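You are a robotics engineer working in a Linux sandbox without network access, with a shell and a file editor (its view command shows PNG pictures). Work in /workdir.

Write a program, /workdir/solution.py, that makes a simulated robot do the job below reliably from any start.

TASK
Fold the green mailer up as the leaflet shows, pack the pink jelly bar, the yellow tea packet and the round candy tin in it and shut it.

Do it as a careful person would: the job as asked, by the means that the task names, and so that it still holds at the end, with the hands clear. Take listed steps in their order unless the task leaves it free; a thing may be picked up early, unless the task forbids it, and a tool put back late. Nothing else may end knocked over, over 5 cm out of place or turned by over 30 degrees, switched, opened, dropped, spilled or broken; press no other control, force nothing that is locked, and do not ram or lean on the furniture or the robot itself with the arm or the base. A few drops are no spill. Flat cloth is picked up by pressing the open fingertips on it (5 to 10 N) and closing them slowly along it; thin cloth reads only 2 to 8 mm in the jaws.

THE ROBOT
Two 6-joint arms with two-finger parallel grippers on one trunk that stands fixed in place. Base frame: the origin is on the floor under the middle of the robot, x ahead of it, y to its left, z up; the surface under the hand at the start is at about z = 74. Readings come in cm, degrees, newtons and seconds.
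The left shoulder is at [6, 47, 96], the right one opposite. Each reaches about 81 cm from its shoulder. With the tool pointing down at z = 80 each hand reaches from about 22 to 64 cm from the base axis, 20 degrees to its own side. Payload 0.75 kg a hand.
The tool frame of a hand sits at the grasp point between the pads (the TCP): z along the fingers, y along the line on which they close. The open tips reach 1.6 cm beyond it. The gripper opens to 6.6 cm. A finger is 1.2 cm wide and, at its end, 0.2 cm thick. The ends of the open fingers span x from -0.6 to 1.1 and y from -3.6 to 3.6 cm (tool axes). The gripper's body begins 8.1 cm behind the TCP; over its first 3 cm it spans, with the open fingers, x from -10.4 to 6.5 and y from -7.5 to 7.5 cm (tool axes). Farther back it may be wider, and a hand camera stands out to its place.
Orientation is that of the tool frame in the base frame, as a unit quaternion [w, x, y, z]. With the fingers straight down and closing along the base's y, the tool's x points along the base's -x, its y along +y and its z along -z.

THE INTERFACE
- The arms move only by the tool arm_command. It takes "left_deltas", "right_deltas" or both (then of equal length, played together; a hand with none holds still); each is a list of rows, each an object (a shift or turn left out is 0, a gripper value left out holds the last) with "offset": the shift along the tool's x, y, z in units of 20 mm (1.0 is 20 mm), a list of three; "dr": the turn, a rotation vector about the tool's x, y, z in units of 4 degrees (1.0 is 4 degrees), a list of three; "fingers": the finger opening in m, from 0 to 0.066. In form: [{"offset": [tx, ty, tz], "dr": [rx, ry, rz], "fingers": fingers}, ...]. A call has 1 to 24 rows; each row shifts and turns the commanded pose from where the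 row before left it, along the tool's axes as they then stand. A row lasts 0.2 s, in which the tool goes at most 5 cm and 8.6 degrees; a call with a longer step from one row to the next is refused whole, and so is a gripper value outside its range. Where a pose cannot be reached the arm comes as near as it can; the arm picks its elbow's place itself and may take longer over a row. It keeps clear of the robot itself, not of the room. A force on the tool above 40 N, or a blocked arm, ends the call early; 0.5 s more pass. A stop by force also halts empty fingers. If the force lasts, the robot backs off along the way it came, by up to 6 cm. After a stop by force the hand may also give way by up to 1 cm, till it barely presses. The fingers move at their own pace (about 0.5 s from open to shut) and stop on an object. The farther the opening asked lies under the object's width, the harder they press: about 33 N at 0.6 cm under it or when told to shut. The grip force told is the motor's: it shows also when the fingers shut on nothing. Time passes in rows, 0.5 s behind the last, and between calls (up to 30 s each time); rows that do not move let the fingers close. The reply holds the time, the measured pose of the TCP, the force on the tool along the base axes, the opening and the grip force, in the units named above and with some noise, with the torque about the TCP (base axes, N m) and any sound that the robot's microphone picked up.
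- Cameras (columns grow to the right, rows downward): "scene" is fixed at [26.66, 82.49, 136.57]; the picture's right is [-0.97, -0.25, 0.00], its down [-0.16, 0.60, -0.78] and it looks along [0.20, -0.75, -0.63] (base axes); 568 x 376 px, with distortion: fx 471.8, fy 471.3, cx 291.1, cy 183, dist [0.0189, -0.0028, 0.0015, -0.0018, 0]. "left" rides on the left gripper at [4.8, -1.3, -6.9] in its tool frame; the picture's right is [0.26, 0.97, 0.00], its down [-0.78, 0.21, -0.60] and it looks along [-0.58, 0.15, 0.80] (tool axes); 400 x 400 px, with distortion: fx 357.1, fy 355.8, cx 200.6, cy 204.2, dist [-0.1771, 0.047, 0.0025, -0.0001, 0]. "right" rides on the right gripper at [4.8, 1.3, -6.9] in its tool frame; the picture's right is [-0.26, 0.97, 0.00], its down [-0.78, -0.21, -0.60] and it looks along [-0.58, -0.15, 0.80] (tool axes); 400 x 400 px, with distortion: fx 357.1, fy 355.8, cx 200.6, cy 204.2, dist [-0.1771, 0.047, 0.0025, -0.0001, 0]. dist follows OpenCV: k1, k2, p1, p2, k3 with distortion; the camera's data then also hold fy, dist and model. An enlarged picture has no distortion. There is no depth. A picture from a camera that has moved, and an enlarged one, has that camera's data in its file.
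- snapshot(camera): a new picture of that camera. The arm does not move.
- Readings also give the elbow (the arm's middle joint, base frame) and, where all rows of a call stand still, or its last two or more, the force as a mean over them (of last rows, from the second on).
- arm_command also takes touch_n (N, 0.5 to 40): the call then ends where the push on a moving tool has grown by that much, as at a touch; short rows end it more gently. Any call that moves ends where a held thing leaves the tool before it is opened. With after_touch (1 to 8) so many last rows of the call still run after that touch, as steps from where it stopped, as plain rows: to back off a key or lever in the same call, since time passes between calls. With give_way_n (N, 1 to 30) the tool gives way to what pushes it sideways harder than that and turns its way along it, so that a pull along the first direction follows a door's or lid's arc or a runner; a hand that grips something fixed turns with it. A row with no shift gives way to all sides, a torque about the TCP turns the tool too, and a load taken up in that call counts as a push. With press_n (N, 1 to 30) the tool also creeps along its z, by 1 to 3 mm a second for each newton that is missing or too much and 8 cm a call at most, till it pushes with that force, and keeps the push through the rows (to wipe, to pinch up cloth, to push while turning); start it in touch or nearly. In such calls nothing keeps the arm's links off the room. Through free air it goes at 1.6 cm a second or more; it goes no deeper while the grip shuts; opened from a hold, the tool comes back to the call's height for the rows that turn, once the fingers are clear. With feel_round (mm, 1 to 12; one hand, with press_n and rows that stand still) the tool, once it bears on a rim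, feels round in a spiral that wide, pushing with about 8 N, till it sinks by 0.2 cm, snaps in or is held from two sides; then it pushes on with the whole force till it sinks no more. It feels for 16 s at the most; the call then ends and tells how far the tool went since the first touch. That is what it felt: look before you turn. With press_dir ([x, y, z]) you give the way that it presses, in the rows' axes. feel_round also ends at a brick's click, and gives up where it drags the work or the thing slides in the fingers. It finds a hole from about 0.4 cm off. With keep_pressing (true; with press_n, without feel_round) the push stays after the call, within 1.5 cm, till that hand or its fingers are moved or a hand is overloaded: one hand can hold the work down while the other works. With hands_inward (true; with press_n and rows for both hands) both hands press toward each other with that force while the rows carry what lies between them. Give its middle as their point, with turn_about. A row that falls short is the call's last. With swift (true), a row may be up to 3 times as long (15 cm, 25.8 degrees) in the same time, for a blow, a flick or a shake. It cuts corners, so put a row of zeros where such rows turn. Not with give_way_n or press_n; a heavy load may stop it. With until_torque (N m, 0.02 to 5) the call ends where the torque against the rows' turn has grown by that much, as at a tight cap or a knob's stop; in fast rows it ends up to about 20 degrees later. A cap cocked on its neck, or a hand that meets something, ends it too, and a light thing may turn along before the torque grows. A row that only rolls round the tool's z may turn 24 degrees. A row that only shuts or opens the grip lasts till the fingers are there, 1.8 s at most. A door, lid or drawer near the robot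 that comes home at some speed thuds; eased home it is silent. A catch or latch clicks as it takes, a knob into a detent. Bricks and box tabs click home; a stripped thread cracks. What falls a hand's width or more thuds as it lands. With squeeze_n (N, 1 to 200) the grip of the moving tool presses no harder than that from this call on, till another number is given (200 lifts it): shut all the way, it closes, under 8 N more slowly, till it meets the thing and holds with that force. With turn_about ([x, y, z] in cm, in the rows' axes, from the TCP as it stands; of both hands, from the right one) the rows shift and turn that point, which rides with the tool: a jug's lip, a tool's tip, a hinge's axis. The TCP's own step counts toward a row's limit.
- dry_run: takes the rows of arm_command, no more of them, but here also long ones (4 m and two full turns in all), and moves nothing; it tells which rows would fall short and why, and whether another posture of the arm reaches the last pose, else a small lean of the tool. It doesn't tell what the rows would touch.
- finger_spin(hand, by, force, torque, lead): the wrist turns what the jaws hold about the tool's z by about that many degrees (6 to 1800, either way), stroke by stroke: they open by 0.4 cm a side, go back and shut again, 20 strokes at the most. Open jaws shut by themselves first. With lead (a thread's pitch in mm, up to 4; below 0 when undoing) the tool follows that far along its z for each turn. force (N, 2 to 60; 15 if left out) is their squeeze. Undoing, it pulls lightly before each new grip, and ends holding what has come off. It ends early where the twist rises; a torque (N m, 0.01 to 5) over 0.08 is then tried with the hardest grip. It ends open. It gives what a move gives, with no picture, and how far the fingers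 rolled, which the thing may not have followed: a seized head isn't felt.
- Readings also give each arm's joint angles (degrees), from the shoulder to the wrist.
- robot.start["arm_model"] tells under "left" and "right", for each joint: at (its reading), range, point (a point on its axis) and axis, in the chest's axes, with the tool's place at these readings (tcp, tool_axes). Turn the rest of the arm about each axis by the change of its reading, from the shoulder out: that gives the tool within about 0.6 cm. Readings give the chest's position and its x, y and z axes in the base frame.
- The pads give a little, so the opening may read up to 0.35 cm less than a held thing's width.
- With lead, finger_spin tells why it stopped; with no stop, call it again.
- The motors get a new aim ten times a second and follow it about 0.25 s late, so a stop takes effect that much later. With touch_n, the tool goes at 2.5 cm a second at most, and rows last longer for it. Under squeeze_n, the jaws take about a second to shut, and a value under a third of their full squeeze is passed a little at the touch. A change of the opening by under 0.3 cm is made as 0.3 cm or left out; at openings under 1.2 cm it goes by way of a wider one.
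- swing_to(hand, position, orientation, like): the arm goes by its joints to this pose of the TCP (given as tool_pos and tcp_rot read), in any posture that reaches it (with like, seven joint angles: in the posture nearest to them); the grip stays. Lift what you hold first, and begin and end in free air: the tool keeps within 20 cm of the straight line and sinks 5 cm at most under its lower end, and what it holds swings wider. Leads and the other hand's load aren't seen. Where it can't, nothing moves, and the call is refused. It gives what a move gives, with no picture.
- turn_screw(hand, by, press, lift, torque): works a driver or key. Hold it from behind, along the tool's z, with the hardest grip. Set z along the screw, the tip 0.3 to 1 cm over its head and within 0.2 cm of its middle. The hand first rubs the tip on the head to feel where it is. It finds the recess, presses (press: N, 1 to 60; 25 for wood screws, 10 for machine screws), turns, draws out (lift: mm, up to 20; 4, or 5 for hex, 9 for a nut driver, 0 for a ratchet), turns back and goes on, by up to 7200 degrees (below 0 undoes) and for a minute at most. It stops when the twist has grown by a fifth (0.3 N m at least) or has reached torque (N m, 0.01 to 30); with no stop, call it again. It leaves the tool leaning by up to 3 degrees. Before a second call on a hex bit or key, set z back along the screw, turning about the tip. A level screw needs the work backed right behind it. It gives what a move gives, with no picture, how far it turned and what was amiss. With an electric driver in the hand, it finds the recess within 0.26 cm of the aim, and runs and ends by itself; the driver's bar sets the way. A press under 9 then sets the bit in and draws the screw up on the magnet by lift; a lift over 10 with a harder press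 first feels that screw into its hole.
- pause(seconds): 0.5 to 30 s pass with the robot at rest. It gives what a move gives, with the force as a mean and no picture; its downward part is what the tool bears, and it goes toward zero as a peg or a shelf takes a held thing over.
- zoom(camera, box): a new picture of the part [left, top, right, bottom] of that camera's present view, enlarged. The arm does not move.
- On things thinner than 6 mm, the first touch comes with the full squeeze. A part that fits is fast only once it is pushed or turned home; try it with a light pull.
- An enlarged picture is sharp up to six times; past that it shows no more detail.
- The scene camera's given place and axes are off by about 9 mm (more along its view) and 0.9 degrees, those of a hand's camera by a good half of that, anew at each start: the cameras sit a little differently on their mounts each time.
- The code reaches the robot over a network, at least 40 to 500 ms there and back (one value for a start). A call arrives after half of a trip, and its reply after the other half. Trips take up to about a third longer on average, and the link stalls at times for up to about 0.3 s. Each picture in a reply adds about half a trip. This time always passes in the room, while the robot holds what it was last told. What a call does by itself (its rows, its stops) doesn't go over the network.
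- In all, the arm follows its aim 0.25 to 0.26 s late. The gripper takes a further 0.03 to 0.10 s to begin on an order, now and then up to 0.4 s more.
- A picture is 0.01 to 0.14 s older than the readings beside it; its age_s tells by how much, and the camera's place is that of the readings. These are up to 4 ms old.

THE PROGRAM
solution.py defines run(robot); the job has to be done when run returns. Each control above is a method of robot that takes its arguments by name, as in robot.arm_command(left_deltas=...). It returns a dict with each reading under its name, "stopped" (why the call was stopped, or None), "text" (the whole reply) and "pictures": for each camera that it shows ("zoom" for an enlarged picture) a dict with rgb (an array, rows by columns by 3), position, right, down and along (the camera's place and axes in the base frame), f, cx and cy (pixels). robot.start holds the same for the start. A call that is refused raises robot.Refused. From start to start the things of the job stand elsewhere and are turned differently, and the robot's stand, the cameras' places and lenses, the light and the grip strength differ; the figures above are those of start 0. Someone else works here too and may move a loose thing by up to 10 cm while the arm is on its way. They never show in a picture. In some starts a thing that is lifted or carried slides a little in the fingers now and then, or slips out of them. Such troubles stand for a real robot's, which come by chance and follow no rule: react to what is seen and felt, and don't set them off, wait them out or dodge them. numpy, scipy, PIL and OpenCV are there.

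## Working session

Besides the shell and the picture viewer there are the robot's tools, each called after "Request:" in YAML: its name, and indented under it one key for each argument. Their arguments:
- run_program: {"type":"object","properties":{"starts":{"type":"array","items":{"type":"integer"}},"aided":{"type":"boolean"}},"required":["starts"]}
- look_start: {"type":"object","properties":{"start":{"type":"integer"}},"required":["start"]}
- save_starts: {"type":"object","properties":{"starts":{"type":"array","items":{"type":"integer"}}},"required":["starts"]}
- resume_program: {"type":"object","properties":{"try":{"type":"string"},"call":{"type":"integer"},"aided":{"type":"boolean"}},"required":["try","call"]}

Start 0 reads:
time: 0.0
left_tool_pos: [38.57, 24.34, 100.09]
left_tcp_rot: [-0.005, 0.001, 1.0, 0.003]
left_force: [-0.3, -0.9, -1.2]
left_wrist_torque: [-0.05, -0.02, 0.02]
left_gripper_width: 6.61
left_gripper_force: 0.2
left_joint angles: [34.8, 8.5, 0.0, 90.6, 0.1, 81.7, 34.7]
left_elbow: [14.51, 41.1, 124.79]
right_tool_pos: [33.73, -10.63, 101.53]
right_tcp_rot: [-0.005, -0.001, 1.0, -0.005]
right_force: [0.7, -0.1, -0.1]
right_wrist_torque: [-0.04, 0.01, -0.01]
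right_gripper_width: 6.61
right_gripper_force: 0.0
right_joint angles: [52.6, 20.4, 0.0, 70.7, 0.1, 89.8, 52.5]
right_elbow: [15.7, -34.31, 122.11]
chest position: [0.01, -0.01, 96.0]
chest axes: [[1.0, 0.0, 0.0], [0.0, 1.0, 0.0], [0.0, 0.0, 1.0]]
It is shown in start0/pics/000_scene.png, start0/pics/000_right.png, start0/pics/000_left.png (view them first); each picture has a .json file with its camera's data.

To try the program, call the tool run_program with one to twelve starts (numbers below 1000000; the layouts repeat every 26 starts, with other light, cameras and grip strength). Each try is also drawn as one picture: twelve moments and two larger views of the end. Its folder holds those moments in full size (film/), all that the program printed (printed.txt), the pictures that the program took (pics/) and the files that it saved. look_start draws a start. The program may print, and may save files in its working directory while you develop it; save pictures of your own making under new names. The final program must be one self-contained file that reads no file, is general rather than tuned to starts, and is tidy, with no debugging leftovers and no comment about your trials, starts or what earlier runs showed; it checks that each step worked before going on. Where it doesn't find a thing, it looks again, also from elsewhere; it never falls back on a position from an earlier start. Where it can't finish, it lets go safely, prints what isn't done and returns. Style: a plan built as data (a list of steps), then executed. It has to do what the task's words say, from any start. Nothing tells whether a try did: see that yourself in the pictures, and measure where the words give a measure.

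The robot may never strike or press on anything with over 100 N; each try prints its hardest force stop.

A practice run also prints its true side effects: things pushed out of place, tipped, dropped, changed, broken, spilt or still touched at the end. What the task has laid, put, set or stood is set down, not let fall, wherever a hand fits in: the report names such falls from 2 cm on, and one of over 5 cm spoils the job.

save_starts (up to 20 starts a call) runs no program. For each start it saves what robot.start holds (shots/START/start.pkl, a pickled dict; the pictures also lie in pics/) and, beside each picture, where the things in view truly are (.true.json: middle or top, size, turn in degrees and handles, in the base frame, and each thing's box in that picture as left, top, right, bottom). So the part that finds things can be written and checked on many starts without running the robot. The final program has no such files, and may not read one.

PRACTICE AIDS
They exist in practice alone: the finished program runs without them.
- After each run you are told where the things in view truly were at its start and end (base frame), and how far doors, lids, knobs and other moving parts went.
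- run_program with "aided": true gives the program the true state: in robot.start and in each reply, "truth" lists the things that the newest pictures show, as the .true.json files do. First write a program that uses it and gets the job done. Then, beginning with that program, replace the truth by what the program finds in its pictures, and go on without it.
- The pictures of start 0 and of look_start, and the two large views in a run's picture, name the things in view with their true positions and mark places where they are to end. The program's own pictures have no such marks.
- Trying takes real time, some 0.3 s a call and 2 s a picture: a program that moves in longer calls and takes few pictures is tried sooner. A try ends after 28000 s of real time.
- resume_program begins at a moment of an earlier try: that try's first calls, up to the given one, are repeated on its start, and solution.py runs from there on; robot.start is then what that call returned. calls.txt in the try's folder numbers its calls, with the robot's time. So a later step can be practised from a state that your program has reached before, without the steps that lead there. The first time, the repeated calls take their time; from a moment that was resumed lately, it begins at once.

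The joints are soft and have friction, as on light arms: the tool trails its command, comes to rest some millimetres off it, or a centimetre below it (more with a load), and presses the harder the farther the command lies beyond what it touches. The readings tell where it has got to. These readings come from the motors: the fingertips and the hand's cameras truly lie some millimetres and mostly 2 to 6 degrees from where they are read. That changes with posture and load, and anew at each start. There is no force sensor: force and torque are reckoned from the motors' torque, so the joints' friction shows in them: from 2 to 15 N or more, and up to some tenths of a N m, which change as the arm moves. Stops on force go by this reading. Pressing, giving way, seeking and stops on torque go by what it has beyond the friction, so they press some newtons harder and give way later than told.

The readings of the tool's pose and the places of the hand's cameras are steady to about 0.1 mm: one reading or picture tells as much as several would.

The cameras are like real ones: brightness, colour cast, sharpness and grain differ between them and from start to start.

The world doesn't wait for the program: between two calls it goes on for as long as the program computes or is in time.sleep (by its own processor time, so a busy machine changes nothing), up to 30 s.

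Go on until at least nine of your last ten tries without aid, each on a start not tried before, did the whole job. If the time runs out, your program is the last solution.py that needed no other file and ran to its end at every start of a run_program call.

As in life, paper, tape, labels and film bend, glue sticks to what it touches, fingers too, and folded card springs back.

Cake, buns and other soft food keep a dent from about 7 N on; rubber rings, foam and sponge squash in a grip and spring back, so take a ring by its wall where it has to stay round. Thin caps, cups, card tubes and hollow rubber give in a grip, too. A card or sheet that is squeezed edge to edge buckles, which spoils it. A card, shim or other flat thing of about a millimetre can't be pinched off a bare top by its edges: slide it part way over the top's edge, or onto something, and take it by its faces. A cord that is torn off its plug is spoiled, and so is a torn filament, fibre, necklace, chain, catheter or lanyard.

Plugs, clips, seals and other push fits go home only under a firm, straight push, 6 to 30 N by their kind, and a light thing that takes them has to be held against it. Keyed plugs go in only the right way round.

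```bash
cd /workdir; ls -laR . | head -50; cat start0/pics/*.json; nproc; free -g; python3 -V
```

```text
.:
total 16
drwxr-xr-x  4 agent agent 4096 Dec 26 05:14 .
drwxr-xr-x 22 root  root  4096 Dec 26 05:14 ..
drwxr-xr-x  2 agent agent 4096 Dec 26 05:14 pics
drwxr-xr-x  3 agent agent 4096 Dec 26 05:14 start0

./pics:
total 8
drwxr-xr-x 2 agent agent 4096 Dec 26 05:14 .
drwxr-xr-x 4 agent agent 4096 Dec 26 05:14 ..

./start0:
total 12
drwxr-xr-x 3 agent agent 4096 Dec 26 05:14 .
drwxr-xr-x 4 agent agent 4096 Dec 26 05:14 ..
drwxr-xr-x 2 agent agent 4096 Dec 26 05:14 pics

./start0/pics:
total 764
drwxr-xr-x 2 agent agent   4096 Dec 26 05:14 .
drwxr-xr-x 3 agent agent   4096 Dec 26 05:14 ..
-rw-r--r-- 1 agent agent    271 Jan  1  1970 000_left.json
-rw-r--r-- 1 agent agent 225466 Jan  1  1970 000_left.png
-rw-r--r-- 1 agent agent    276 Jan  1  1970 000_right.json
-rw-r--r-- 1 agent agent 229166 Jan  1  1970 000_right.png
-rw-r--r-- 1 agent agent    276 Jan  1  1970 000_scene.json
-rw-r--r-- 1 agent agent 300110 Jan  1  1970 000_scene.png
{"position": [33.91, 22.98, 107.09], "right": [-0.2538, 0.9672, 0.0094], "down": [0.782, 0.1994, 0.5905], "along": [0.5693, 0.1573, -0.807], "f": 357.1, "cx": 200.6, "cy": 204.2, "fy": 355.8, "dist": [-0.1771, 0.047, 0.0025, -0.0001, 0], "model": "radial", "age_s": 0.04}{"position": [29.08, -9.28, 108.45], "right": [0.2555, 0.9667, -0.0109], "down": [0.7813, -0.1998, 0.5913], "along": [0.5694, -0.1595, -0.8063], "f": 357.1, "cx": 200.6, "cy": 204.2, "fy": 355.8, "dist": [-0.1771, 0.047, 0.0025, -0.0001, 0], "model": "radial", "age_s": 0.032}{"position": [26.66, 82.49, 136.57], "right": [-0.9673, -0.2538, 0.0], "down": [-0.1587, 0.6047, -0.7805], "along": [0.1981, -0.7549, -0.6252], "f": 471.8, "cx": 291.1, "cy": 183.0, "fy": 471.3, "dist":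 [0.0189, -0.0028, 0.0015, -0.0018, 0], "model": "radial", "age_s": 0.036}2
               total        used        free      shared  buff/cache   available
Mem:               3           0           3           0           0           3
Swap:              0           0           0
Python 3.13.15
```

View /workdir/start0/pics/000_scene.png

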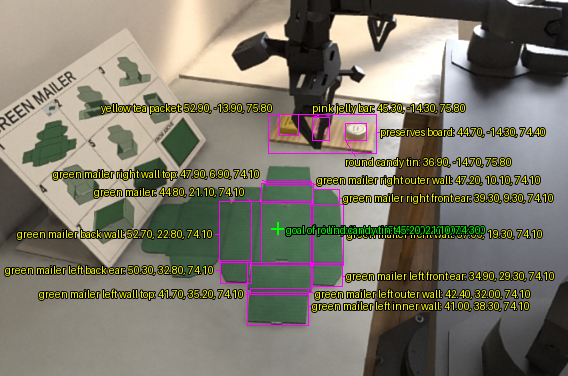

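View /workdir/start0/pics/000_right.png

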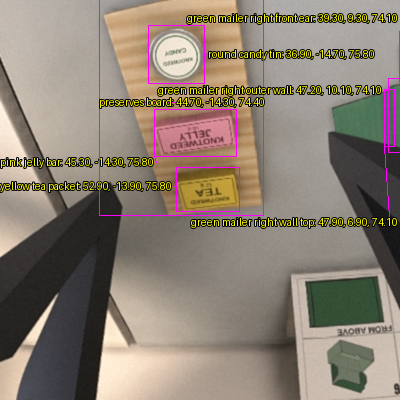

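View /workdir/start0/pics/000_left.png

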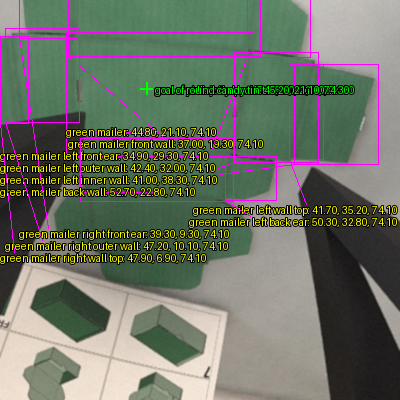

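Request:
save_starts:
  starts: [0,1,2,3,4,5,6,7,8,9,10,11,12,13,14,15,16,17,18,19]

```text
shots/0: start.pkl, pics/000_scene.true.json, pics/000_right.true.json, pics/000_left.true.json
shots/1: start.pkl, pics/000_scene.true.json, pics/000_right.true.json, pics/000_left.true.json
shots/2: start.pkl, pics/000_scene.true.json, pics/000_right.true.json, pics/000_left.true.json
shots/3: start.pkl, pics/000_scene.true.json, pics/000_right.true.json, pics/000_left.true.json
shots/4: start.pkl, pics/000_scene.true.json, pics/000_right.true.json, pics/000_left.true.json
shots/5: start.pkl, pics/000_scene.true.json, pics/000_right.true.json, pics/000_left.true.json
shots/6: start.pkl, pics/000_scene.true.json, pics/000_right.true.json, pics/000_left.true.json
shots/7: start.pkl, pics/000_scene.true.json, pics/000_right.true.json, pics/000_left.true.json
shots/8: start.pkl, pics/000_scene.true.json, pics/000_right.true.json, pics/000_left.true.json
shots/9: start.pkl, pics/000_scene.true.json, pics/000_right.true.json, pics/000_left.true.json
shots/10: start.pkl, pics/000_scene.true.json, pics/000_right.true.json, pics/000_left.true.json
shots/11: start.pkl, pics/000_scene.true.json, pics/000_right.true.json, pics/000_left.true.json
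shots/12: start.pkl, pics/000_scene.true.json, pics/000_right.true.json, pics/000_left.true.json
shots/13: start.pkl, pics/000_scene.true.json, pics/000_right.true.json, pics/000_left.true.json
shots/14: start.pkl, pics/000_scene.true.json, pics/000_right.true.json, pics/000_left.true.json
shots/15: start.pkl, pics/000_scene.true.json, pics/000_right.true.json, pics/000_left.true.json
shots/16: start.pkl, pics/000_scene.true.json, pics/000_right.true.json, pics/000_left.true.json
shots/17: start.pkl, pics/000_scene.true.json, pics/000_right.true.json, pics/000_left.true.json
shots/18: start.pkl, pics/000_scene.true.json, pics/000_right.true.json, pics/000_left.true.json
shots/19: start.pkl, pics/000_scene.true.json, pics/000_right.true.json, pics/000_left.true.json
```

Request:
save_starts:
  starts: [20,21,22,23,24,25]

```text
shots/20: start.pkl, pics/000_scene.true.json, pics/000_right.true.json, pics/000_left.true.json
shots/21: start.pkl, pics/000_scene.true.json, pics/000_right.true.json, pics/000_left.true.json
shots/22: start.pkl, pics/000_scene.true.json, pics/000_right.true.json, pics/000_left.true.json
shots/23: start.pkl, pics/000_scene.true.json, pics/000_right.true.json, pics/000_left.true.json
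shots/24: start.pkl, pics/000_scene.true.json, pics/000_right.true.json, pics/000_left.true.json
shots/25: start.pkl, pics/000_scene.true.json, pics/000_right.true.json, pics/000_left.true.json
```

```bash
cd /workdir; ls shots/0 shots/0/pics; cat shots/0/pics/000_scene.true.json; echo; python3 -c "
import pickle
d=pickle.load(open('shots/0/start.pkl','rb'))
for k,v in d.items():
    if k=='pictures':
        for c,p in v.items(): print(c,{a:(b if a!='rgb' else b.shape) for a,b in p.items()})
    else: print(k,repr(v))
"; pip list 2>/dev/null
```

```text
shots/0:
pics
start.pkl

shots/0/pics:
000_left.json
000_left.png
000_left.true.json
000_right.json
000_right.png
000_right.true.json
000_scene.json
000_scene.png
000_scene.true.json
{"time_s": 0.0, "things": [{"name": "green mailer", "centre": [44.8, 21.1, 74.1], "size": [16.6, 10.3, 0.3], "yaw": -78.0, "tilt": 0, "foot_top_z": [74.0, 74.3], "box": [251, 201, 313, 265]}, {"name": "pink jelly bar", "centre": [45.3, -14.3, 75.8], "size": [8.0, 3.4, 1.8], "yaw": -87.0, "tilt": 0, "foot_top_z": [74.9, 76.7], "box": [312, 117, 329, 140]}, {"name": "green mailer inside", "top": [45.2, 21.1, 74.3], "size": [12.2, 7.6], "yaw": -78.0}, {"name": "yellow tea packet", "centre": [52.9, -13.9, 75.8], "size": [6.6, 4.4, 1.8], "yaw": -87.0, "tilt": 0, "foot_top_z": [74.9, 76.7], "box": [279, 114, 298, 135]}, {"name": "round candy tin", "centre": [36.9, -14.7, 75.8], "size": [5.0, 5.0, 1.8], "yaw": -87.0, "tilt": 0, "foot_top_z": [74.9, 76.7], "box": [345, 123, 366, 140]}, {"name": "green mailer front wall", "centre": [37.0, 19.3, 74.1], "moves": "turns", "axis": [-0.22, 0.98, 0.0], "pivot": [39.8, 19.9, 74.1], "now": -0.0, "shut_open": [90.0, 0.0], "box": [310, 204, 343, 265]}, {"name": "green mailer left front ear", "centre": [34.9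, 29.3, 74.1], "handles": [[34.9, 31.1, 74.1]], "moves": "turns", "axis": [0.98, 0.22, 0.0], "pivot": [35.1, 27.1, 74.1], "now": -0.0, "shut_open": [90.0, 0.0], "box": [312, 263, 342, 286]}, {"name": "green mailer left outer wall", "centre": [42.4, 32.0, 74.1], "moves": "turns", "axis": [0.98, 0.22, 0.0], "pivot": [43.0, 29.2, 74.1], "now": -0.0, "shut_open": [90.0, 0.0], "box": [247, 262, 311, 292]}, {"name": "green mailer left wall top", "centre": [41.7, 35.2, 74.1], "moves": "turns", "axis": [0.98, 0.22, 0.0], "pivot": [41.7, 34.8, 74.1], "now": -0.0, "shut_open": [90.0, 0.0], "box": [250, 288, 308, 294]}, {"name": "preserves board", "centre": [44.7, -14.3, 74.4], "size": [12.0, 25.0, 0.9], "yaw": -87.0, "tilt": 0, "foot_top_z": [74.0, 74.9], "box": [268, 114, 376, 153]}, {"name": "green mailer left inner wall", "centre": [41.0, 38.3, 74.1], "handles": [[40.5, 40.3, 74.1]], "moves": "turns", "axis": [0.98, 0.22, 0.0], "pivot": [41.6, 35.5, 74.1], "now": -0.0, "shut_open": [90.0, 0.0], "box": [247, 292, 308, 325]}, {"name": "green mailer back wall", "centre": [52.7, 22.8, 74.1], "moves": "turns", "axis": [0.22, -0.98, 0.0], "pivot": [49.8, 22.2, 74.1], "now": -0.0, "shut_open": [90.0, 0.0], "box": [219, 201, 261, 262]}, {"name": "green mailer left back ear", "centre": [50.3, 32.8, 74.1], "handles": [[49.6, 34.3, 74.1]], "moves": "turns", "axis": [0.98, 0.22, 0.0], "pivot": [51.0, 30.6, 74.1], "now": 0.0, "shut_open": [90.0, 0.0], "box": [220, 260, 251, 283]}, {"name": "green mailer right front ear", "centre": [39.3, 9.3, 74.1], "handles": [[40.0, 7.8, 74.1]], "moves": "turns", "axis": [-0.98, -0.22, 0.0], "pivot": [38.6, 11.5, 74.1], "now": -0.0, "shut_open": [90.0, 0.0], "box": [313, 189, 339, 204]}, {"name": "green mailer right outer wall", "centre": [47.2, 10.1, 74.1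], "moves": "turns", "axis": [-0.98, -0.22, 0.0], "pivot": [46.6, 12.9, 74.1], "now": -0.0, "shut_open": [90.0, 0.0], "box": [261, 183, 313, 203]}, {"name": "green mailer right wall top", "centre": [47.9, 6.9, 74.1], "moves": "turns", "axis": [-0.98, -0.22, 0.0], "pivot": [47.8, 7.3, 74.1], "now": -0.0, "shut_open": [90.0, 0.0], "box": [266, 181, 311, 185]}]}
stopped None
text 'time: 0.0\nleft_tool_pos: [38.57, 24.34, 100.09]\nleft_tcp_rot: [-0.005, 0.001, 1.0, 0.003]\nleft_force: [-0.3, -0.9, -1.2]\nleft_wrist_torque: [-0.05, -0.02, 0.02]\nleft_gripper_width: 6.61\nleft_gripper_force: 0.2\nleft_joint angles: [34.8, 8.5, 0.0, 90.6, 0.1, 81.7, 34.7]\nleft_elbow: [14.51, 41.1, 124.79]\nright_tool_pos: [33.73, -10.63, 101.53]\nright_tcp_rot: [-0.005, -0.001, 1.0, -0.005]\nright_force: [0.7, -0.1, -0.1]\nright_wrist_torque: [-0.04, 0.01, -0.01]\nright_gripper_width: 6.61\nright_gripper_force: 0.0\nright_joint angles: [52.6, 20.4, 0.0, 70.7, 0.1, 89.8, 52.5]\nright_elbow: [15.7, -34.31, 122.11]\nchest position: [0.01, -0.01, 96.0]\nchest axes: [[1.0, 0.0, 0.0], [0.0, 1.0, 0.0], [0.0, 0.0, 1.0]]'
time 0.0
left_tool_pos [38.57, 24.34, 100.09]
left_tcp_rot [-0.005, 0.001, 1.0, 0.003]
left_force [-0.3, -0.9, -1.2]
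left_wrist_torque [-0.05, -0.02, 0.02]
left_gripper_width 6.61
left_gripper_force 0.2
left_joint angles [34.8, 8.5, 0.0, 90.6, 0.1, 81.7, 34.7]
left_elbow [14.51, 41.1, 124.79]
right_tool_pos [33.73, -10.63, 101.53]
right_tcp_rot [-0.005, -0.001, 1.0, -0.005]
right_force [0.7, -0.1, -0.1]
right_wrist_torque [-0.04, 0.01, -0.01]
right_gripper_width 6.61
right_gripper_force 0.0
right_joint angles [52.6, 20.4, 0.0, 70.7, 0.1, 89.8, 52.5]
right_elbow [15.7, -34.31, 122.11]
chest position [0.01, -0.01, 96.0]
chest axes [[1.0, 0.0, 0.0], [0.0, 1.0, 0.0], [0.0, 0.0, 1.0]]
scene {'position': array([ 26.66,  82.49, 136.57]), 'right': array([-0.9673, -0.2538,  0.    ]), 'down': array([-0.1587,  0.6047, -0.7805]), 'along': array([ 0.1981, -0.7549, -0.6252]), 'f': 471.8, 'cx': 291.1, 'cy': 183.0, 'fy': 471.3, 'dist': array([ 0.0189, -0.0028,  0.0015, -0.0018,  0.    ]), 'model': 'radial', 'age_s': 0.036, 'rgb': (376, 568, 3)}
right {'position': array([ 29.08,  -9.28, 108.45]), 'right': array([ 0.2555,  0.9667, -0.0109]), 'down': array([ 0.7813, -0.1998,  0.5913]), 'along': array([ 0.5694, -0.1595, -0.8063]), 'f': 357.1, 'cx': 200.6, 'cy': 204.2, 'fy': 355.8, 'dist': array([-1.771e-01,  4.700e-02,  2.500e-03, -1.000e-04,  0.000e+00]), 'model': 'radial', 'age_s': 0.032, 'rgb': (400, 400, 3)}
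left {'position': array([ 33.91,  22.98, 107.09]), 'right': array([-0.2538,  0.9672,  0.0094]), 'down': array([0.782 , 0.1994, 0.5905]), 'along': array([ 0.5693,  0.1573, -0.807 ]), 'f': 357.1, 'cx': 200.6, 'cy': 204.2, 'fy': 355.8, 'dist': array([-1.771e-01,  4.700e-02,  2.500e-03, -1.000e-04,  0.000e+00]), 'model': 'radial', 'age_s': 0.04, 'rgb': (400, 400, 3)}
arm_model {'left': {'at': [34.79, 8.48, 0.0, 90.59, 0.05, 81.67, 34.67], 'range': [[-175.0, 175.0], [-104.0, 70.0], [0.0, 0.0], [2.0, 178.0], [-175.0, 175.0], [-105.0, 126.0], [-175.0, 175.0]], 'point': [[6.0, 47.0, -4.8], [6.0, 47.0, 0.0], [6.0, 47.0, 0.0], [14.47, 41.12, 28.79], [30.69, 29.85, 25.64], [38.8, 24.21, 24.07], [38.68, 24.28, 13.59]], 'axis': [[0.0, 0.0, -1.0], [0.5706, 0.8212, 0.0], [0.0, 0.0, 0.0], [0.5706, 0.8212, 0.0], [-0.8109, 0.5635, 0.1576], [0.5705, 0.8213, -0.0009], [0.0111, -0.0066, 0.9999]], 'slides': [False, False, False, False, False, False, False], 'tcp': [38.58, 24.34, 4.09], 'tool_axes': [[-0.9999, 0.0012, 0.0103], [0.0013, 1.0, 0.0066], [-0.0103, 0.0066, -0.9999]]}, 'right': {'at': [52.63, 20.36, 0.0, 70.66, 0.15, 89.78, 52.51], 'range': [[-175.0, 175.0], [-104.0, 70.0], [0.0, 0.0], [2.0, 178.0], [-175.0, 175.0], [-105.0, 126.0], [-175.0, 175.0]], 'point': [[6.0, -47.0, -4.81], [6.0, -47.0, 0.0], [6.0, -47.0, 0.0], [15.72, -34.27, 26.05], [27.86, -18.38, 25.7], [33.93, -10.43, 25.52], [33.82, -10.53, 15.05]], 'axis': [[0.0, 0.0, 1.0], [-0.7947, 0.607, 0.0], [0.0, 0.0, 0.0], [-0.7947, 0.607, 0.0], [0.6069, 0.7946, -0.0177], [-0.7947, 0.607, 0.0026], [-0.0104, -0.0095, -0.9999]], 'slides': [False, False, False, False, False, False, False], 'tcp': [33.73, -10.62, 5.55], 'tool_axes': [[-1.0, -0.0012, 0.0097], [-0.0013, 1.0, -0.0094], [-0.0096, -0.0095, -0.9999]]}}
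```

```bash
cd /workdir; mkdir -p v; python3 -c "
from PIL import Image
W=Image.new('RGB',(568*3,376*3))
for i in range(9):
    W.paste(Image.open(f'shots/{i}/pics/000_scene.png'),(568*(i%3),376*(i//3)))
W.save('v/a.png')
im=Image.open('shots/0/pics/000_scene.png'); im.resize((568*3,376*3),Image.LANCZOS).save('v/b.png')
"
python3 - <<'E'
import json
for s in range(26):
    th={}
    for c in ['scene','left','right']:
        for t in json.load(open(f'/workdir/shots/{s}/pics/000_{c}.true.json'))['things']: th[t['name']]=t
    m=th['green mailer']
    cam=json.load(open(f'/workdir/shots/{s}/pics/000_scene.json'))
    print(s,m['centre'],m['size'],m['yaw'],th['green mailer inside']['size'],'|',[ (th[n]['centre'],th[n]['size'],th[n]['yaw']) for n in ['pink jelly bar','yellow tea packet','round candy tin'] if n in th],cam['position'], len(th))
E
```

```text
0 [44.8, 21.1, 74.1] [16.6, 10.3, 0.3] -78.0 [12.2, 7.6] | [([45.3, -14.3, 75.8], [8.0, 3.4, 1.8], -87.0), ([52.9, -13.9, 75.8], [6.6, 4.4, 1.8], -87.0), ([36.9, -14.7, 75.8], [5.0, 5.0, 1.8], -87.0)] [26.66, 82.49, 136.57] 16
1 [32.7, 6.1, 74.1] [16.6, 10.3, 0.3] -99.0 [12.2, 7.6] | [([41.6, -24.5, 75.8], [8.0, 3.4, 1.8], -90.0), ([49.2, -24.5, 75.8], [6.6, 4.4, 1.8], -90.0), ([33.2, -24.5, 75.8], [5.0, 5.0, 1.8], -90.0)] [34.06, 54.83, 149.65] 16
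2 [36.0, 23.0, 74.1] [16.6, 10.3, 0.3] -85.0 [12.2, 7.6] | [([39.7, -14.1, 75.8], [8.0, 3.4, 1.8], -79.0), ([47.1, -12.7, 75.8], [6.6, 4.4, 1.8], -79.0), ([31.4, -15.7, 75.8], [5.0, 5.0, 1.8], -79.0)] [-46.26, -84.0, 190.86] 16
3 [37.0, 21.5, 74.1] [16.6, 10.3, 0.3] -79.0 [12.2, 7.6] | [([49.7, -9.5, 75.8], [8.0, 3.4, 1.8], 112.0), ([42.7, -12.3, 75.8], [6.6, 4.4, 1.8], 112.0), ([57.5, -6.3, 75.8], [5.0, 5.0, 1.8], 112.0)] [40.12, 83.29, 136.29] 16
4 [38.6, 15.4, 74.1] [16.6, 10.3, 0.3] -78.0 [12.2, 7.6] | [([43.7, -19.2, 75.8], [8.0, 3.4, 1.8], -87.0), ([51.2, -18.8, 75.8], [6.6, 4.4, 1.8], -87.0), ([35.3, -19.6, 75.8], [5.0, 5.0, 1.8], -87.0)] [24.2, 69.12, 142.82] 16
5 [33.8, 18.4, 74.1] [16.6, 10.3, 0.3] -59.0 [12.2, 7.6] | [([33.9, -19.0, 75.8], [8.0, 3.4, 1.8], -167.0), ([35.6, -26.4, 75.8], [6.6, 4.4, 1.8], -167.0), ([32.1, -10.8, 75.8], [5.0, 5.0, 1.8], -167.0)] [27.43, 64.76, 151.36] 16
6 [32.1, 3.1, 74.1] [16.6, 10.3, 0.3] -98.0 [12.2, 7.6] | [([38.9, -23.8, 75.8], [8.0, 3.4, 1.8], -78.0), ([46.3, -22.3, 75.8], [6.6, 4.4, 1.8], -78.0), ([30.6, -25.5, 75.8], [5.0, 5.0, 1.8], -78.0)] [23.93, 68.91, 133.36] 16
7 [38.7, 10.1, 74.1] [16.6, 10.3, 0.3] -57.0 [12.2, 7.6] | [([43.5, -21.8, 75.8], [8.0, 3.4, 1.8], 93.0), ([35.9, -22.2, 75.8], [6.6, 4.4, 1.8], 93.0), ([51.8, -21.4, 75.8], [5.0, 5.0, 1.8], 93.0)] [30.69, 72.43, 132.38] 16
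8 [39.0, 9.5, 74.1] [16.6, 10.3, 0.3] -73.0 [12.2, 7.6] | [([44.4, -27.5, 75.8], [8.0, 3.4, 1.8], -73.0), ([51.7, -25.3, 75.8], [6.6, 4.4, 1.8], -73.0), ([36.4, -29.9, 75.8], [5.0, 5.0, 1.8], -73.0)] [-10.36, -60.9, 182.04] 16
9 [32.5, 19.3, 74.1] [16.6, 10.3, 0.3] -84.0 [12.2, 7.6] | [([39.1, -17.3, 75.8], [8.0, 3.4, 1.8], 88.0), ([31.5, -17.0, 75.8], [6.6, 4.4, 1.8], 88.0), ([47.5, -17.7, 75.8], [5.0, 5.0, 1.8], 88.0)] [2.36, 105.17, 149.08] 16
10 [30.9, 19.2, 74.1] [16.6, 10.3, 0.3] -100.0 [12.2, 7.6] | [([37.1, -17.4, 75.8], [8.0, 3.4, 1.8], -93.0), ([44.7, -17.8, 75.8], [6.6, 4.4, 1.8], -93.0), ([28.7, -17.1, 75.8], [5.0, 5.0, 1.8], -93.0)] [-10.77, -35.63, 147.14] 16
11 [36.6, 8.9, 74.1] [16.6, 10.3, 0.3] -84.0 [12.2, 7.6] | [([42.1, -27.7, 75.8], [8.0, 3.4, 1.8], -12.0), ([43.6, -20.3, 75.8], [6.6, 4.4, 1.8], -12.0), ([40.4, -35.9, 75.8], [5.0, 5.0, 1.8], -12.0)] [-8.91, -58.18, 188.09] 16
12 [32.1, 24.5, 74.1] [16.6, 10.3, 0.3] -94.0 [12.2, 7.6] | [([38.0, -12.9, 75.8], [8.0, 3.4, 1.8], -115.0), ([45.0, -16.0, 75.8], [6.6, 4.4, 1.8], -115.0), ([30.4, -9.3, 75.8], [5.0, 5.0, 1.8], -115.0)] [4.05, 79.76, 130.9] 16
13 [33.6, 23.8, 74.1] [16.6, 10.3, 0.3] -129.0 [12.2, 7.6] | [([37.5, -11.3, 75.8], [8.0, 3.4, 1.8], -63.0), ([44.3, -7.9, 75.8], [6.6, 4.4, 1.8], -63.0), ([30.0, -15.0, 75.8], [5.0, 5.0, 1.8], -63.0)] [13.23, 84.33, 132.93] 16
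14 [36.7, 11.2, 74.1] [16.6, 10.3, 0.3] -81.0 [12.2, 7.6] | [([44.5, -26.6, 75.8], [8.0, 3.4, 1.8], 71.0), ([37.4, -24.0, 75.8], [6.6, 4.4, 1.8], 71.0), ([52.5, -29.4, 75.8], [5.0, 5.0, 1.8], 71.0)] [14.63, 57.79, 146.7] 16
15 [30.5, 4.7, 74.1] [16.6, 10.3, 0.3] -100.0 [12.2, 7.6] | [([36.6, -24.5, 75.8], [8.0, 3.4, 1.8], -90.0), ([44.2, -24.5, 75.8], [6.6, 4.4, 1.8], -90.0), ([28.2, -24.5, 75.8], [5.0, 5.0, 1.8], -90.0)] [18.38, 62.42, 135.71] 16
16 [27.4, 8.4, 74.1] [16.6, 10.3, 0.3] -60.0 [12.2, 7.6] | [([36.2, -24.4, 75.8], [8.0, 3.4, 1.8], -82.0), ([43.7, -23.4, 75.8], [6.6, 4.4, 1.8], -82.0), ([27.9, -25.5, 75.8], [5.0, 5.0, 1.8], -82.0)] [14.66, 68.82, 134.05] 16
17 [32.2, 21.2, 74.1] [16.6, 10.3, 0.3] -63.0 [12.2, 7.6] | [([40.0, -9.1, 75.8], [8.0, 3.4, 1.8], -85.0), ([47.6, -8.5, 75.8], [6.6, 4.4, 1.8], -85.0), ([31.6, -9.8, 75.8], [5.0, 5.0, 1.8], -85.0)] [16.32, 79.37, 137.23] 16
18 [36.3, 14.2, 74.1] [16.6, 10.3, 0.3] -100.0 [12.2, 7.6] | [([40.5, -18.9, 75.8], [8.0, 3.4, 1.8], -83.0), ([48.0, -18.0, 75.8], [6.6, 4.4, 1.8], -83.0), ([32.1, -19.9, 75.8], [5.0, 5.0, 1.8], -83.0)] [-23.78, 109.45, 196.24] 16
19 [34.7, 3.8, 74.1] [16.6, 10.3, 0.3] -67.0 [12.2, 7.6] | [([35.9, -32.1, 75.8], [8.0, 3.4, 1.8], -109.0), ([43.0, -34.7, 75.8], [6.6, 4.4, 1.8], -109.0), ([27.9, -29.4, 75.8], [5.0, 5.0, 1.8], -109.0)] [-9.45, -79.37, 176.06] 16
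20 [28.5, 10.2, 74.1] [16.6, 10.3, 0.3] -89.0 [12.2, 7.6] | [([38.3, -22.0, 75.8], [8.0, 3.4, 1.8], -75.0), ([45.6, -20.1, 75.8], [6.6, 4.4, 1.8], -75.0), ([30.1, -24.1, 75.8], [5.0, 5.0, 1.8], -75.0)] [11.37, 67.82, 135.48] 16
21 [38.9, 12.0, 74.1] [16.6, 10.3, 0.3] -67.0 [12.2, 7.6] | [([41.5, -23.4, 75.8], [8.0, 3.4, 1.8], -107.0), ([48.8, -25.6, 75.8], [6.6, 4.4, 1.8], -107.0), ([33.5, -20.8, 75.8], [5.0, 5.0, 1.8], -107.0)] [31.97, 64.78, 146.33] 16
22 [29.1, 9.3, 74.1] [16.6, 10.3, 0.3] -122.0 [12.2, 7.6] | [([36.6, -19.5, 75.8], [8.0, 3.4, 1.8], -90.0), ([44.2, -19.5, 75.8], [6.6, 4.4, 1.8], -90.0), ([28.2, -19.5, 75.8], [5.0, 5.0, 1.8], -90.0)] [-1.16, -39.26, 156.19] 16
23 [33.1, 18.1, 74.1] [16.6, 10.3, 0.3] -107.0 [12.2, 7.6] | [([36.6, -12.6, 75.8], [8.0, 3.4, 1.8], -66.0), ([43.6, -9.4, 75.8], [6.6, 4.4, 1.8], -66.0), ([29.0, -16.0, 75.8], [5.0, 5.0, 1.8], -66.0)] [8.09, 96.49, 168.02] 16
24 [43.2, 17.4, 74.1] [16.6, 10.3, 0.3] -80.0 [12.2, 7.6] | [([46.6, -9.5, 75.8], [8.0, 3.4, 1.8], -90.0), ([54.2, -9.5, 75.8], [6.6, 4.4, 1.8], -90.0), ([38.2, -9.5, 75.8], [5.0, 5.0, 1.8], -90.0)] [-14.66, -41.0, 180.48] 16
25 [42.3, 19.7, 74.1] [16.6, 10.3, 0.3] -95.0 [12.2, 7.6] | [([52.1, -11.4, 75.8], [8.0, 3.4, 1.8], -74.0), ([59.4, -9.4, 75.8], [6.6, 4.4, 1.8], -74.0), ([44.0, -13.7, 75.8], [5.0, 5.0, 1.8], -74.0)] [20.12, 58.72, 154.85] 16
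```

View /workdir/v/a.png

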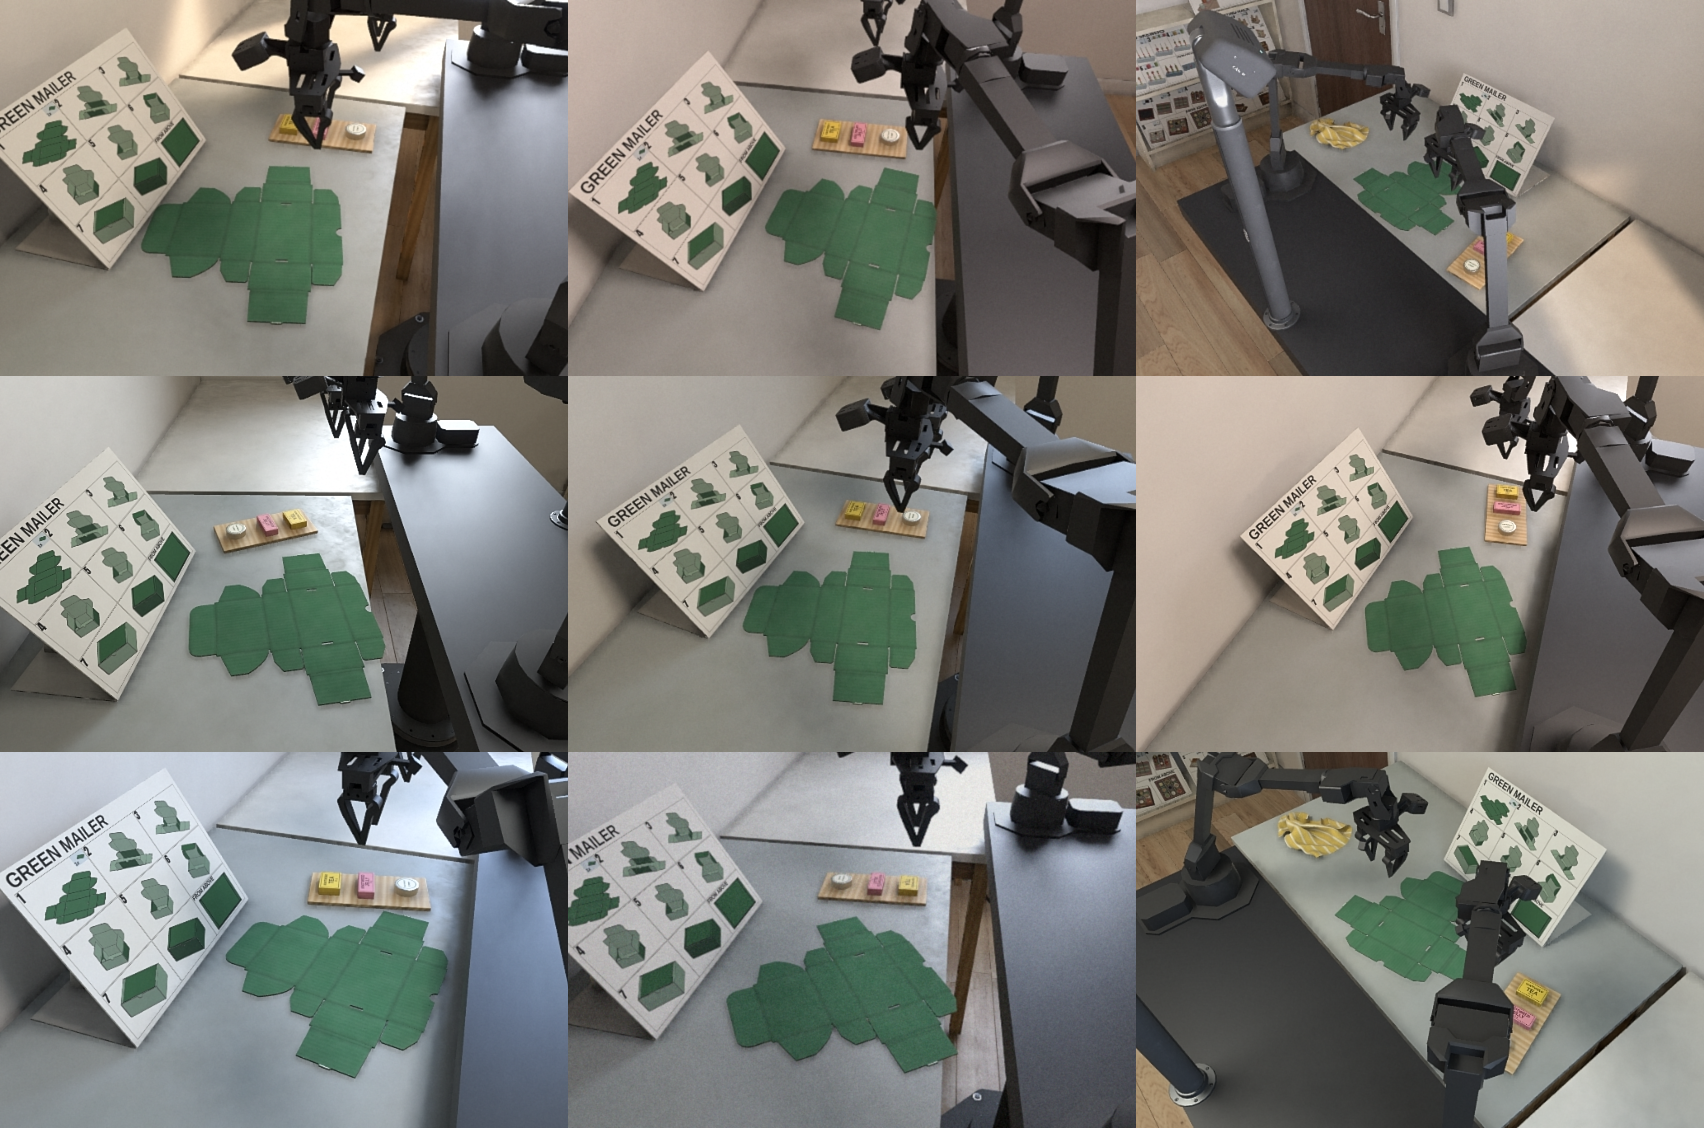

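View /workdir/v/b.png

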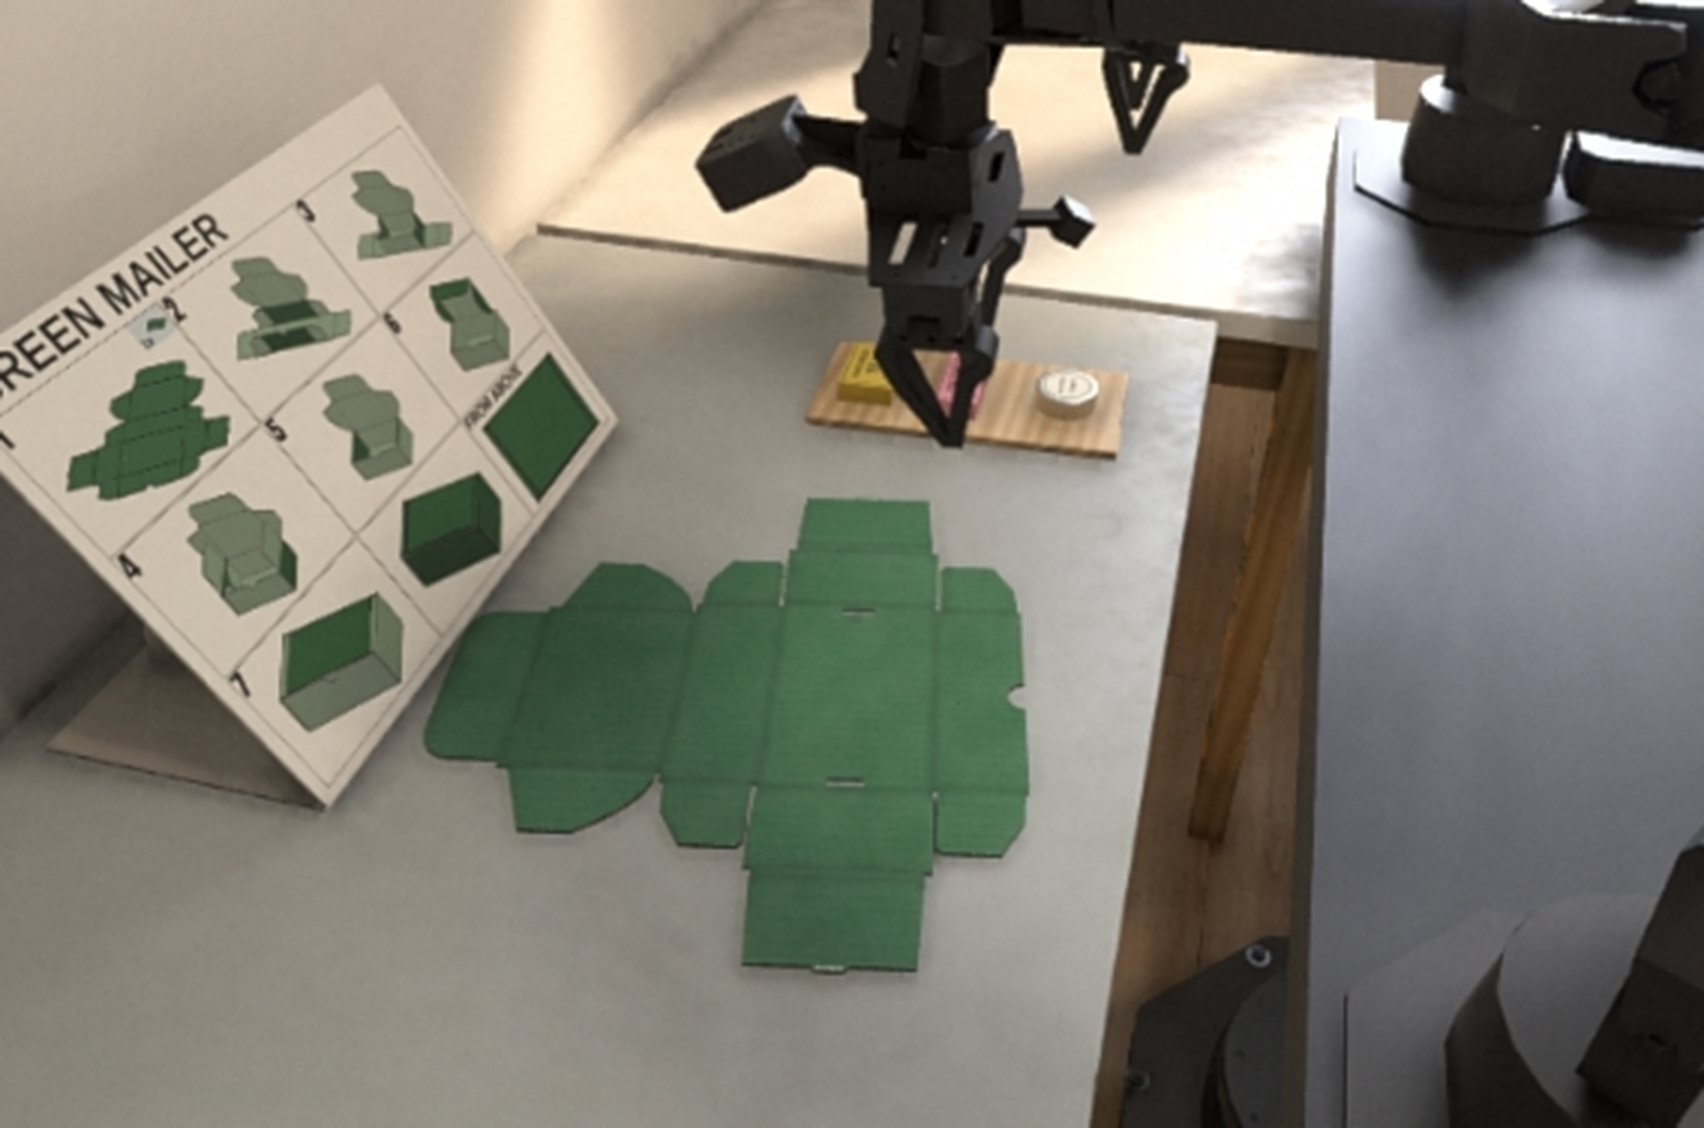

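```bash
cd /workdir; cat > solution.py <<'E'
from PIL import Image
import numpy as np
def run(robot):
    print(robot.start.get('truth'))
    for i,b in enumerate([[0,20,210,280],[0,70,110,180],[60,40,170,150],[40,140,150,250],[100,90,210,200],[130,150,360,340],[230,240,330,335],[140,180,240,290]]):
        r=robot.zoom(camera='scene',box=b)
        print(r['text'][-300:], {k:(v if k!='rgb' else v.shape) for k,v in r['pictures']['zoom'].items()})
    print(dir(robot))
E
python3 - <<'E'
import json
names=set()
for s in range(26):
    for c in ['scene','left','right']:
        for t in json.load(open(f'/workdir/shots/{s}/pics/000_{c}.true.json'))['things']: names.add(t['name'])
print(names)
E
```

```text
{'green mailer back wall', 'green mailer', 'pink jelly bar', 'green mailer left outer wall', 'green mailer left wall top', 'green mailer right inner wall', 'green mailer left inner wall', 'green mailer right outer wall', 'green mailer right wall top', 'green mailer lid', 'yellow tea packet', 'green mailer right front ear', 'green mailer right lid wing', 'green mailer inside', 'green mailer right back ear', 'preserves board', 'green mailer left front ear', 'green mailer left back ear', 'green mailer front wall', 'green mailer left lid wing', 'round candy tin'}
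```

Request:
run_program:
  starts: [0]
  aided: true

```text
start 0: the program ran to its end; ended at 4 s after 8 calls; force stops 0; side effects: none; picture: runs/003_start0/film.png
truly, at the start (base frame, cm): green mailer middle [44.8, 21.1, 74.1], turned -78.0 degrees; pink jelly bar middle [45.3, -14.3, 75.8], turned -87.0 degrees; green mailer inside top [45.2, 21.1, 74.3], turned -78.0 degrees; yellow tea packet middle [52.9, -13.9, 75.8], turned -87.0 degrees; round candy tin middle [36.9, -14.7, 75.8], turned -87.0 degrees; green mailer front wall middle [37.0, 19.3, 74.1], turned to -0.0 degrees (shut 90.0, open 0.0); green mailer left front ear middle [34.9, 29.3, 74.1], turned to -0.0 degrees (shut 90.0, open 0.0); green mailer left outer wall middle [42.4, 32.0, 74.1], turned to -0.0 degrees (shut 90.0, open 0.0); green mailer left wall top middle [41.7, 35.2, 74.1], turned to -0.0 degrees (shut 90.0, open 0.0); preserves board middle [44.7, -14.3, 74.4], turned -87.0 degrees; green mailer left inner wall middle [41.0, 38.3, 74.1], turned to -0.0 degrees (shut 90.0, open 0.0); green mailer back wall middle [52.7, 22.8, 74.1], turned to -0.0 degrees (shut 90.0, open 0.0); green mailer left back ear middle [50.3, 32.8, 74.1], turned to 0.0 degrees (shut 90.0, open 0.0); green mailer right front ear middle [39.3, 9.3, 74.1], turned to -0.0 degrees (shut 90.0, open 0.0); green mailer right outer wall middle [47.2, 10.1, 74.1], turned to -0.0 degrees (shut 90.0, open 0.0); green mailer right wall top middle [47.9, 6.9, 74.1], turned to -0.0 degrees (shut 90.0, open 0.0)
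truly, at the end (base frame, cm): green mailer middle [44.8, 21.1, 74.1], turned -78.0 degrees; pink jelly bar middle [45.3, -14.3, 75.8], turned -87.0 degrees; green mailer inside top [45.2, 21.1, 74.3], turned -78.0 degrees; yellow tea packet middle [52.9, -13.9, 75.8], turned -87.0 degrees; round candy tin middle [36.9, -14.7, 75.8], turned -87.0 degrees; green mailer front wall middle [37.0, 19.3, 74.1], turned to -0.0 degrees (shut 90.0, open 0.0); green mailer left front ear middle [34.9, 29.3, 74.1], turned to -0.0 degrees (shut 90.0, open 0.0); green mailer left outer wall middle [42.4, 32.0, 74.1], turned to -0.0 degrees (shut 90.0, open 0.0); green mailer left wall top middle [41.7, 35.2, 74.1], turned to -0.0 degrees (shut 90.0, open 0.0); preserves board middle [44.7, -14.3, 74.4], turned -87.0 degrees; green mailer left inner wall middle [41.0, 38.3, 74.1], turned to -0.0 degrees (shut 90.0, open 0.0); green mailer back wall middle [52.7, 22.8, 74.1], turned to -0.0 degrees (shut 90.0, open 0.0); green mailer left back ear middle [50.3, 32.8, 74.1], turned to 0.0 degrees (shut 90.0, open 0.0); green mailer right front ear middle [39.3, 9.3, 74.1], turned to -0.0 degrees (shut 90.0, open 0.0); green mailer right outer wall middle [47.2, 10.1, 74.1], turned to -0.0 degrees (shut 90.0, open 0.0); green mailer right wall top middle [47.9, 6.9, 74.1], turned to -0.0 degrees (shut 90.0, open 0.0)
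truly, parts that move: green mailer front wall turns from 90 (shut) to 0 (open) degrees: -0 at the start, -0 to -0 on the way, -0 at the end; green mailer left front ear turns from 90 (shut) to 0 (open) degrees: -0 at the start, -0 to -0 on the way, -0 at the end; green mailer left outer wall turns from 90 (shut) to 0 (open) degrees: -0 at the start, -0 to -0 on the way, -0 at the end; green mailer left wall top turns from 90 (shut) to 0 (open) degrees: -0 at the start, -0 to -0 on the way, -0 at the end; green mailer left inner wall turns from 90 (shut) to 0 (open) degrees: -0 at the start, -0 to -0 on the way, -0 at the end; green mailer back wall turns from 90 (shut) to 0 (open) degrees: -0 at the start, -0 to -0 on the way, -0 at the end; green mailer left back ear turns from 90 (shut) to 0 (open) degrees: 0 at the start, 0 to 0 on the way, 0 at the end; green mailer right front ear turns from 90 (shut) to 0 (open) degrees: -0 at the start, -0 to -0 on the way, -0 at the end
82.49, 136.57]), 'right': array([-0.9673, -0.2538,  0.    ]), 'down': array([-0.1587,  0.6047, -0.7805]), 'along': array([ 0.1981, -0.7549, -0.6252]), 'f': 1620.2, 'cx': 1006.3, 'cy': 387.2, 'age_s': 0.03, 'rgb': (377, 568, 3)}
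3.43 times; it has an f, cx and cy of its own {'position': array([ 26.66,  82.49, 136.57]), 'right': array([-0.9673, -0.2538,  0.    ]), 'down': array([-0.1587,  0.6047, -0.7805]), 'along': array([ 0.1981, -0.7549, -0.6252]), 'f': 1617.7, 'cx': 884.1, 'cy': 489.6, 'age_s': 0.042, 'rgb': (377, 568, 3)}
3.43 times; it has an f, cx and cy of its own {'position': array([ 26.66,  82.49, 136.57]), 'right': array([-0.9673, -0.2538,  0.    ]), 'down': array([-0.1587,  0.6047, -0.7805]), 'along': array([ 0.1981, -0.7549, -0.6252]), 'f': 1619.0, 'cx': 952.5, 'cy': 147.3, 'age_s': 0.018, 'rgb': (377, 568, 3)}
3.42 times; it has an f, cx and cy of its own {'position': array([ 26.66,  82.49, 136.57]), 'right': array([-0.9673, -0.2538,  0.    ]), 'down': array([-0.1587,  0.6047, -0.7805]), 'along': array([ 0.1981, -0.7549, -0.6252]), 'f': 1615.3, 'cx': 748.0, 'cy': 318.4, 'age_s': 0.021, 'rgb': (377, 568, 3)}
1.99 times; it has an f, cx and cy of its own {'position': array([ 26.66,  82.49, 136.57]), 'right': array([-0.9673, -0.2538,  0.    ]), 'down': array([-0.1587,  0.6047, -0.7805]), 'along': array([ 0.1981, -0.7549, -0.6252]), 'f': 936.6, 'cx': 374.8, 'cy': 65.6, 'age_s': 0.043, 'rgb': (377, 568, 3)}
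3.98 times; it has an f, cx and cy of its own {'position': array([ 26.66,  82.49, 136.57]), 'right': array([-0.9673, -0.2538,  0.    ]), 'down': array([-0.1587,  0.6047, -0.7805]), 'along': array([ 0.1981, -0.7549, -0.6252]), 'f': 1876.6, 'cx': 327.8, 'cy': -226.7, 'age_s': 0.04, 'rgb': (377, 568, 3)}
3.43 times; it has an f, cx and cy of its own {'position': array([ 26.66,  82.49, 136.57]), 'right': array([-0.9673, -0.2538,  0.    ]), 'down': array([-0.1587,  0.6047, -0.7805]), 'along': array([ 0.1981, -0.7549, -0.6252]), 'f': 1616.5, 'cx': 629.2, 'cy': 10.3, 'age_s': 0.043, 'rgb': (377, 568, 3)}
['Refused', '__class__', '__delattr__', '__dict__', '__dir__', '__doc__', '__eq__', '__firstlineno__', '__format__', '__ge__', '__getattr__', '__getattribute__', '__getstate__', '__gt__', '__hash__', '__init__', '__init_subclass__', '__le__', '__lt__', '__module__', '__ne__', '__new__', '__reduce__', '__reduce_ex__', '__repr__', '__setattr__', '__sizeof__', '__static_attributes__', '__str__', '__subclasshook__', '__weakref__', '_answer', '_n', 'start']
```

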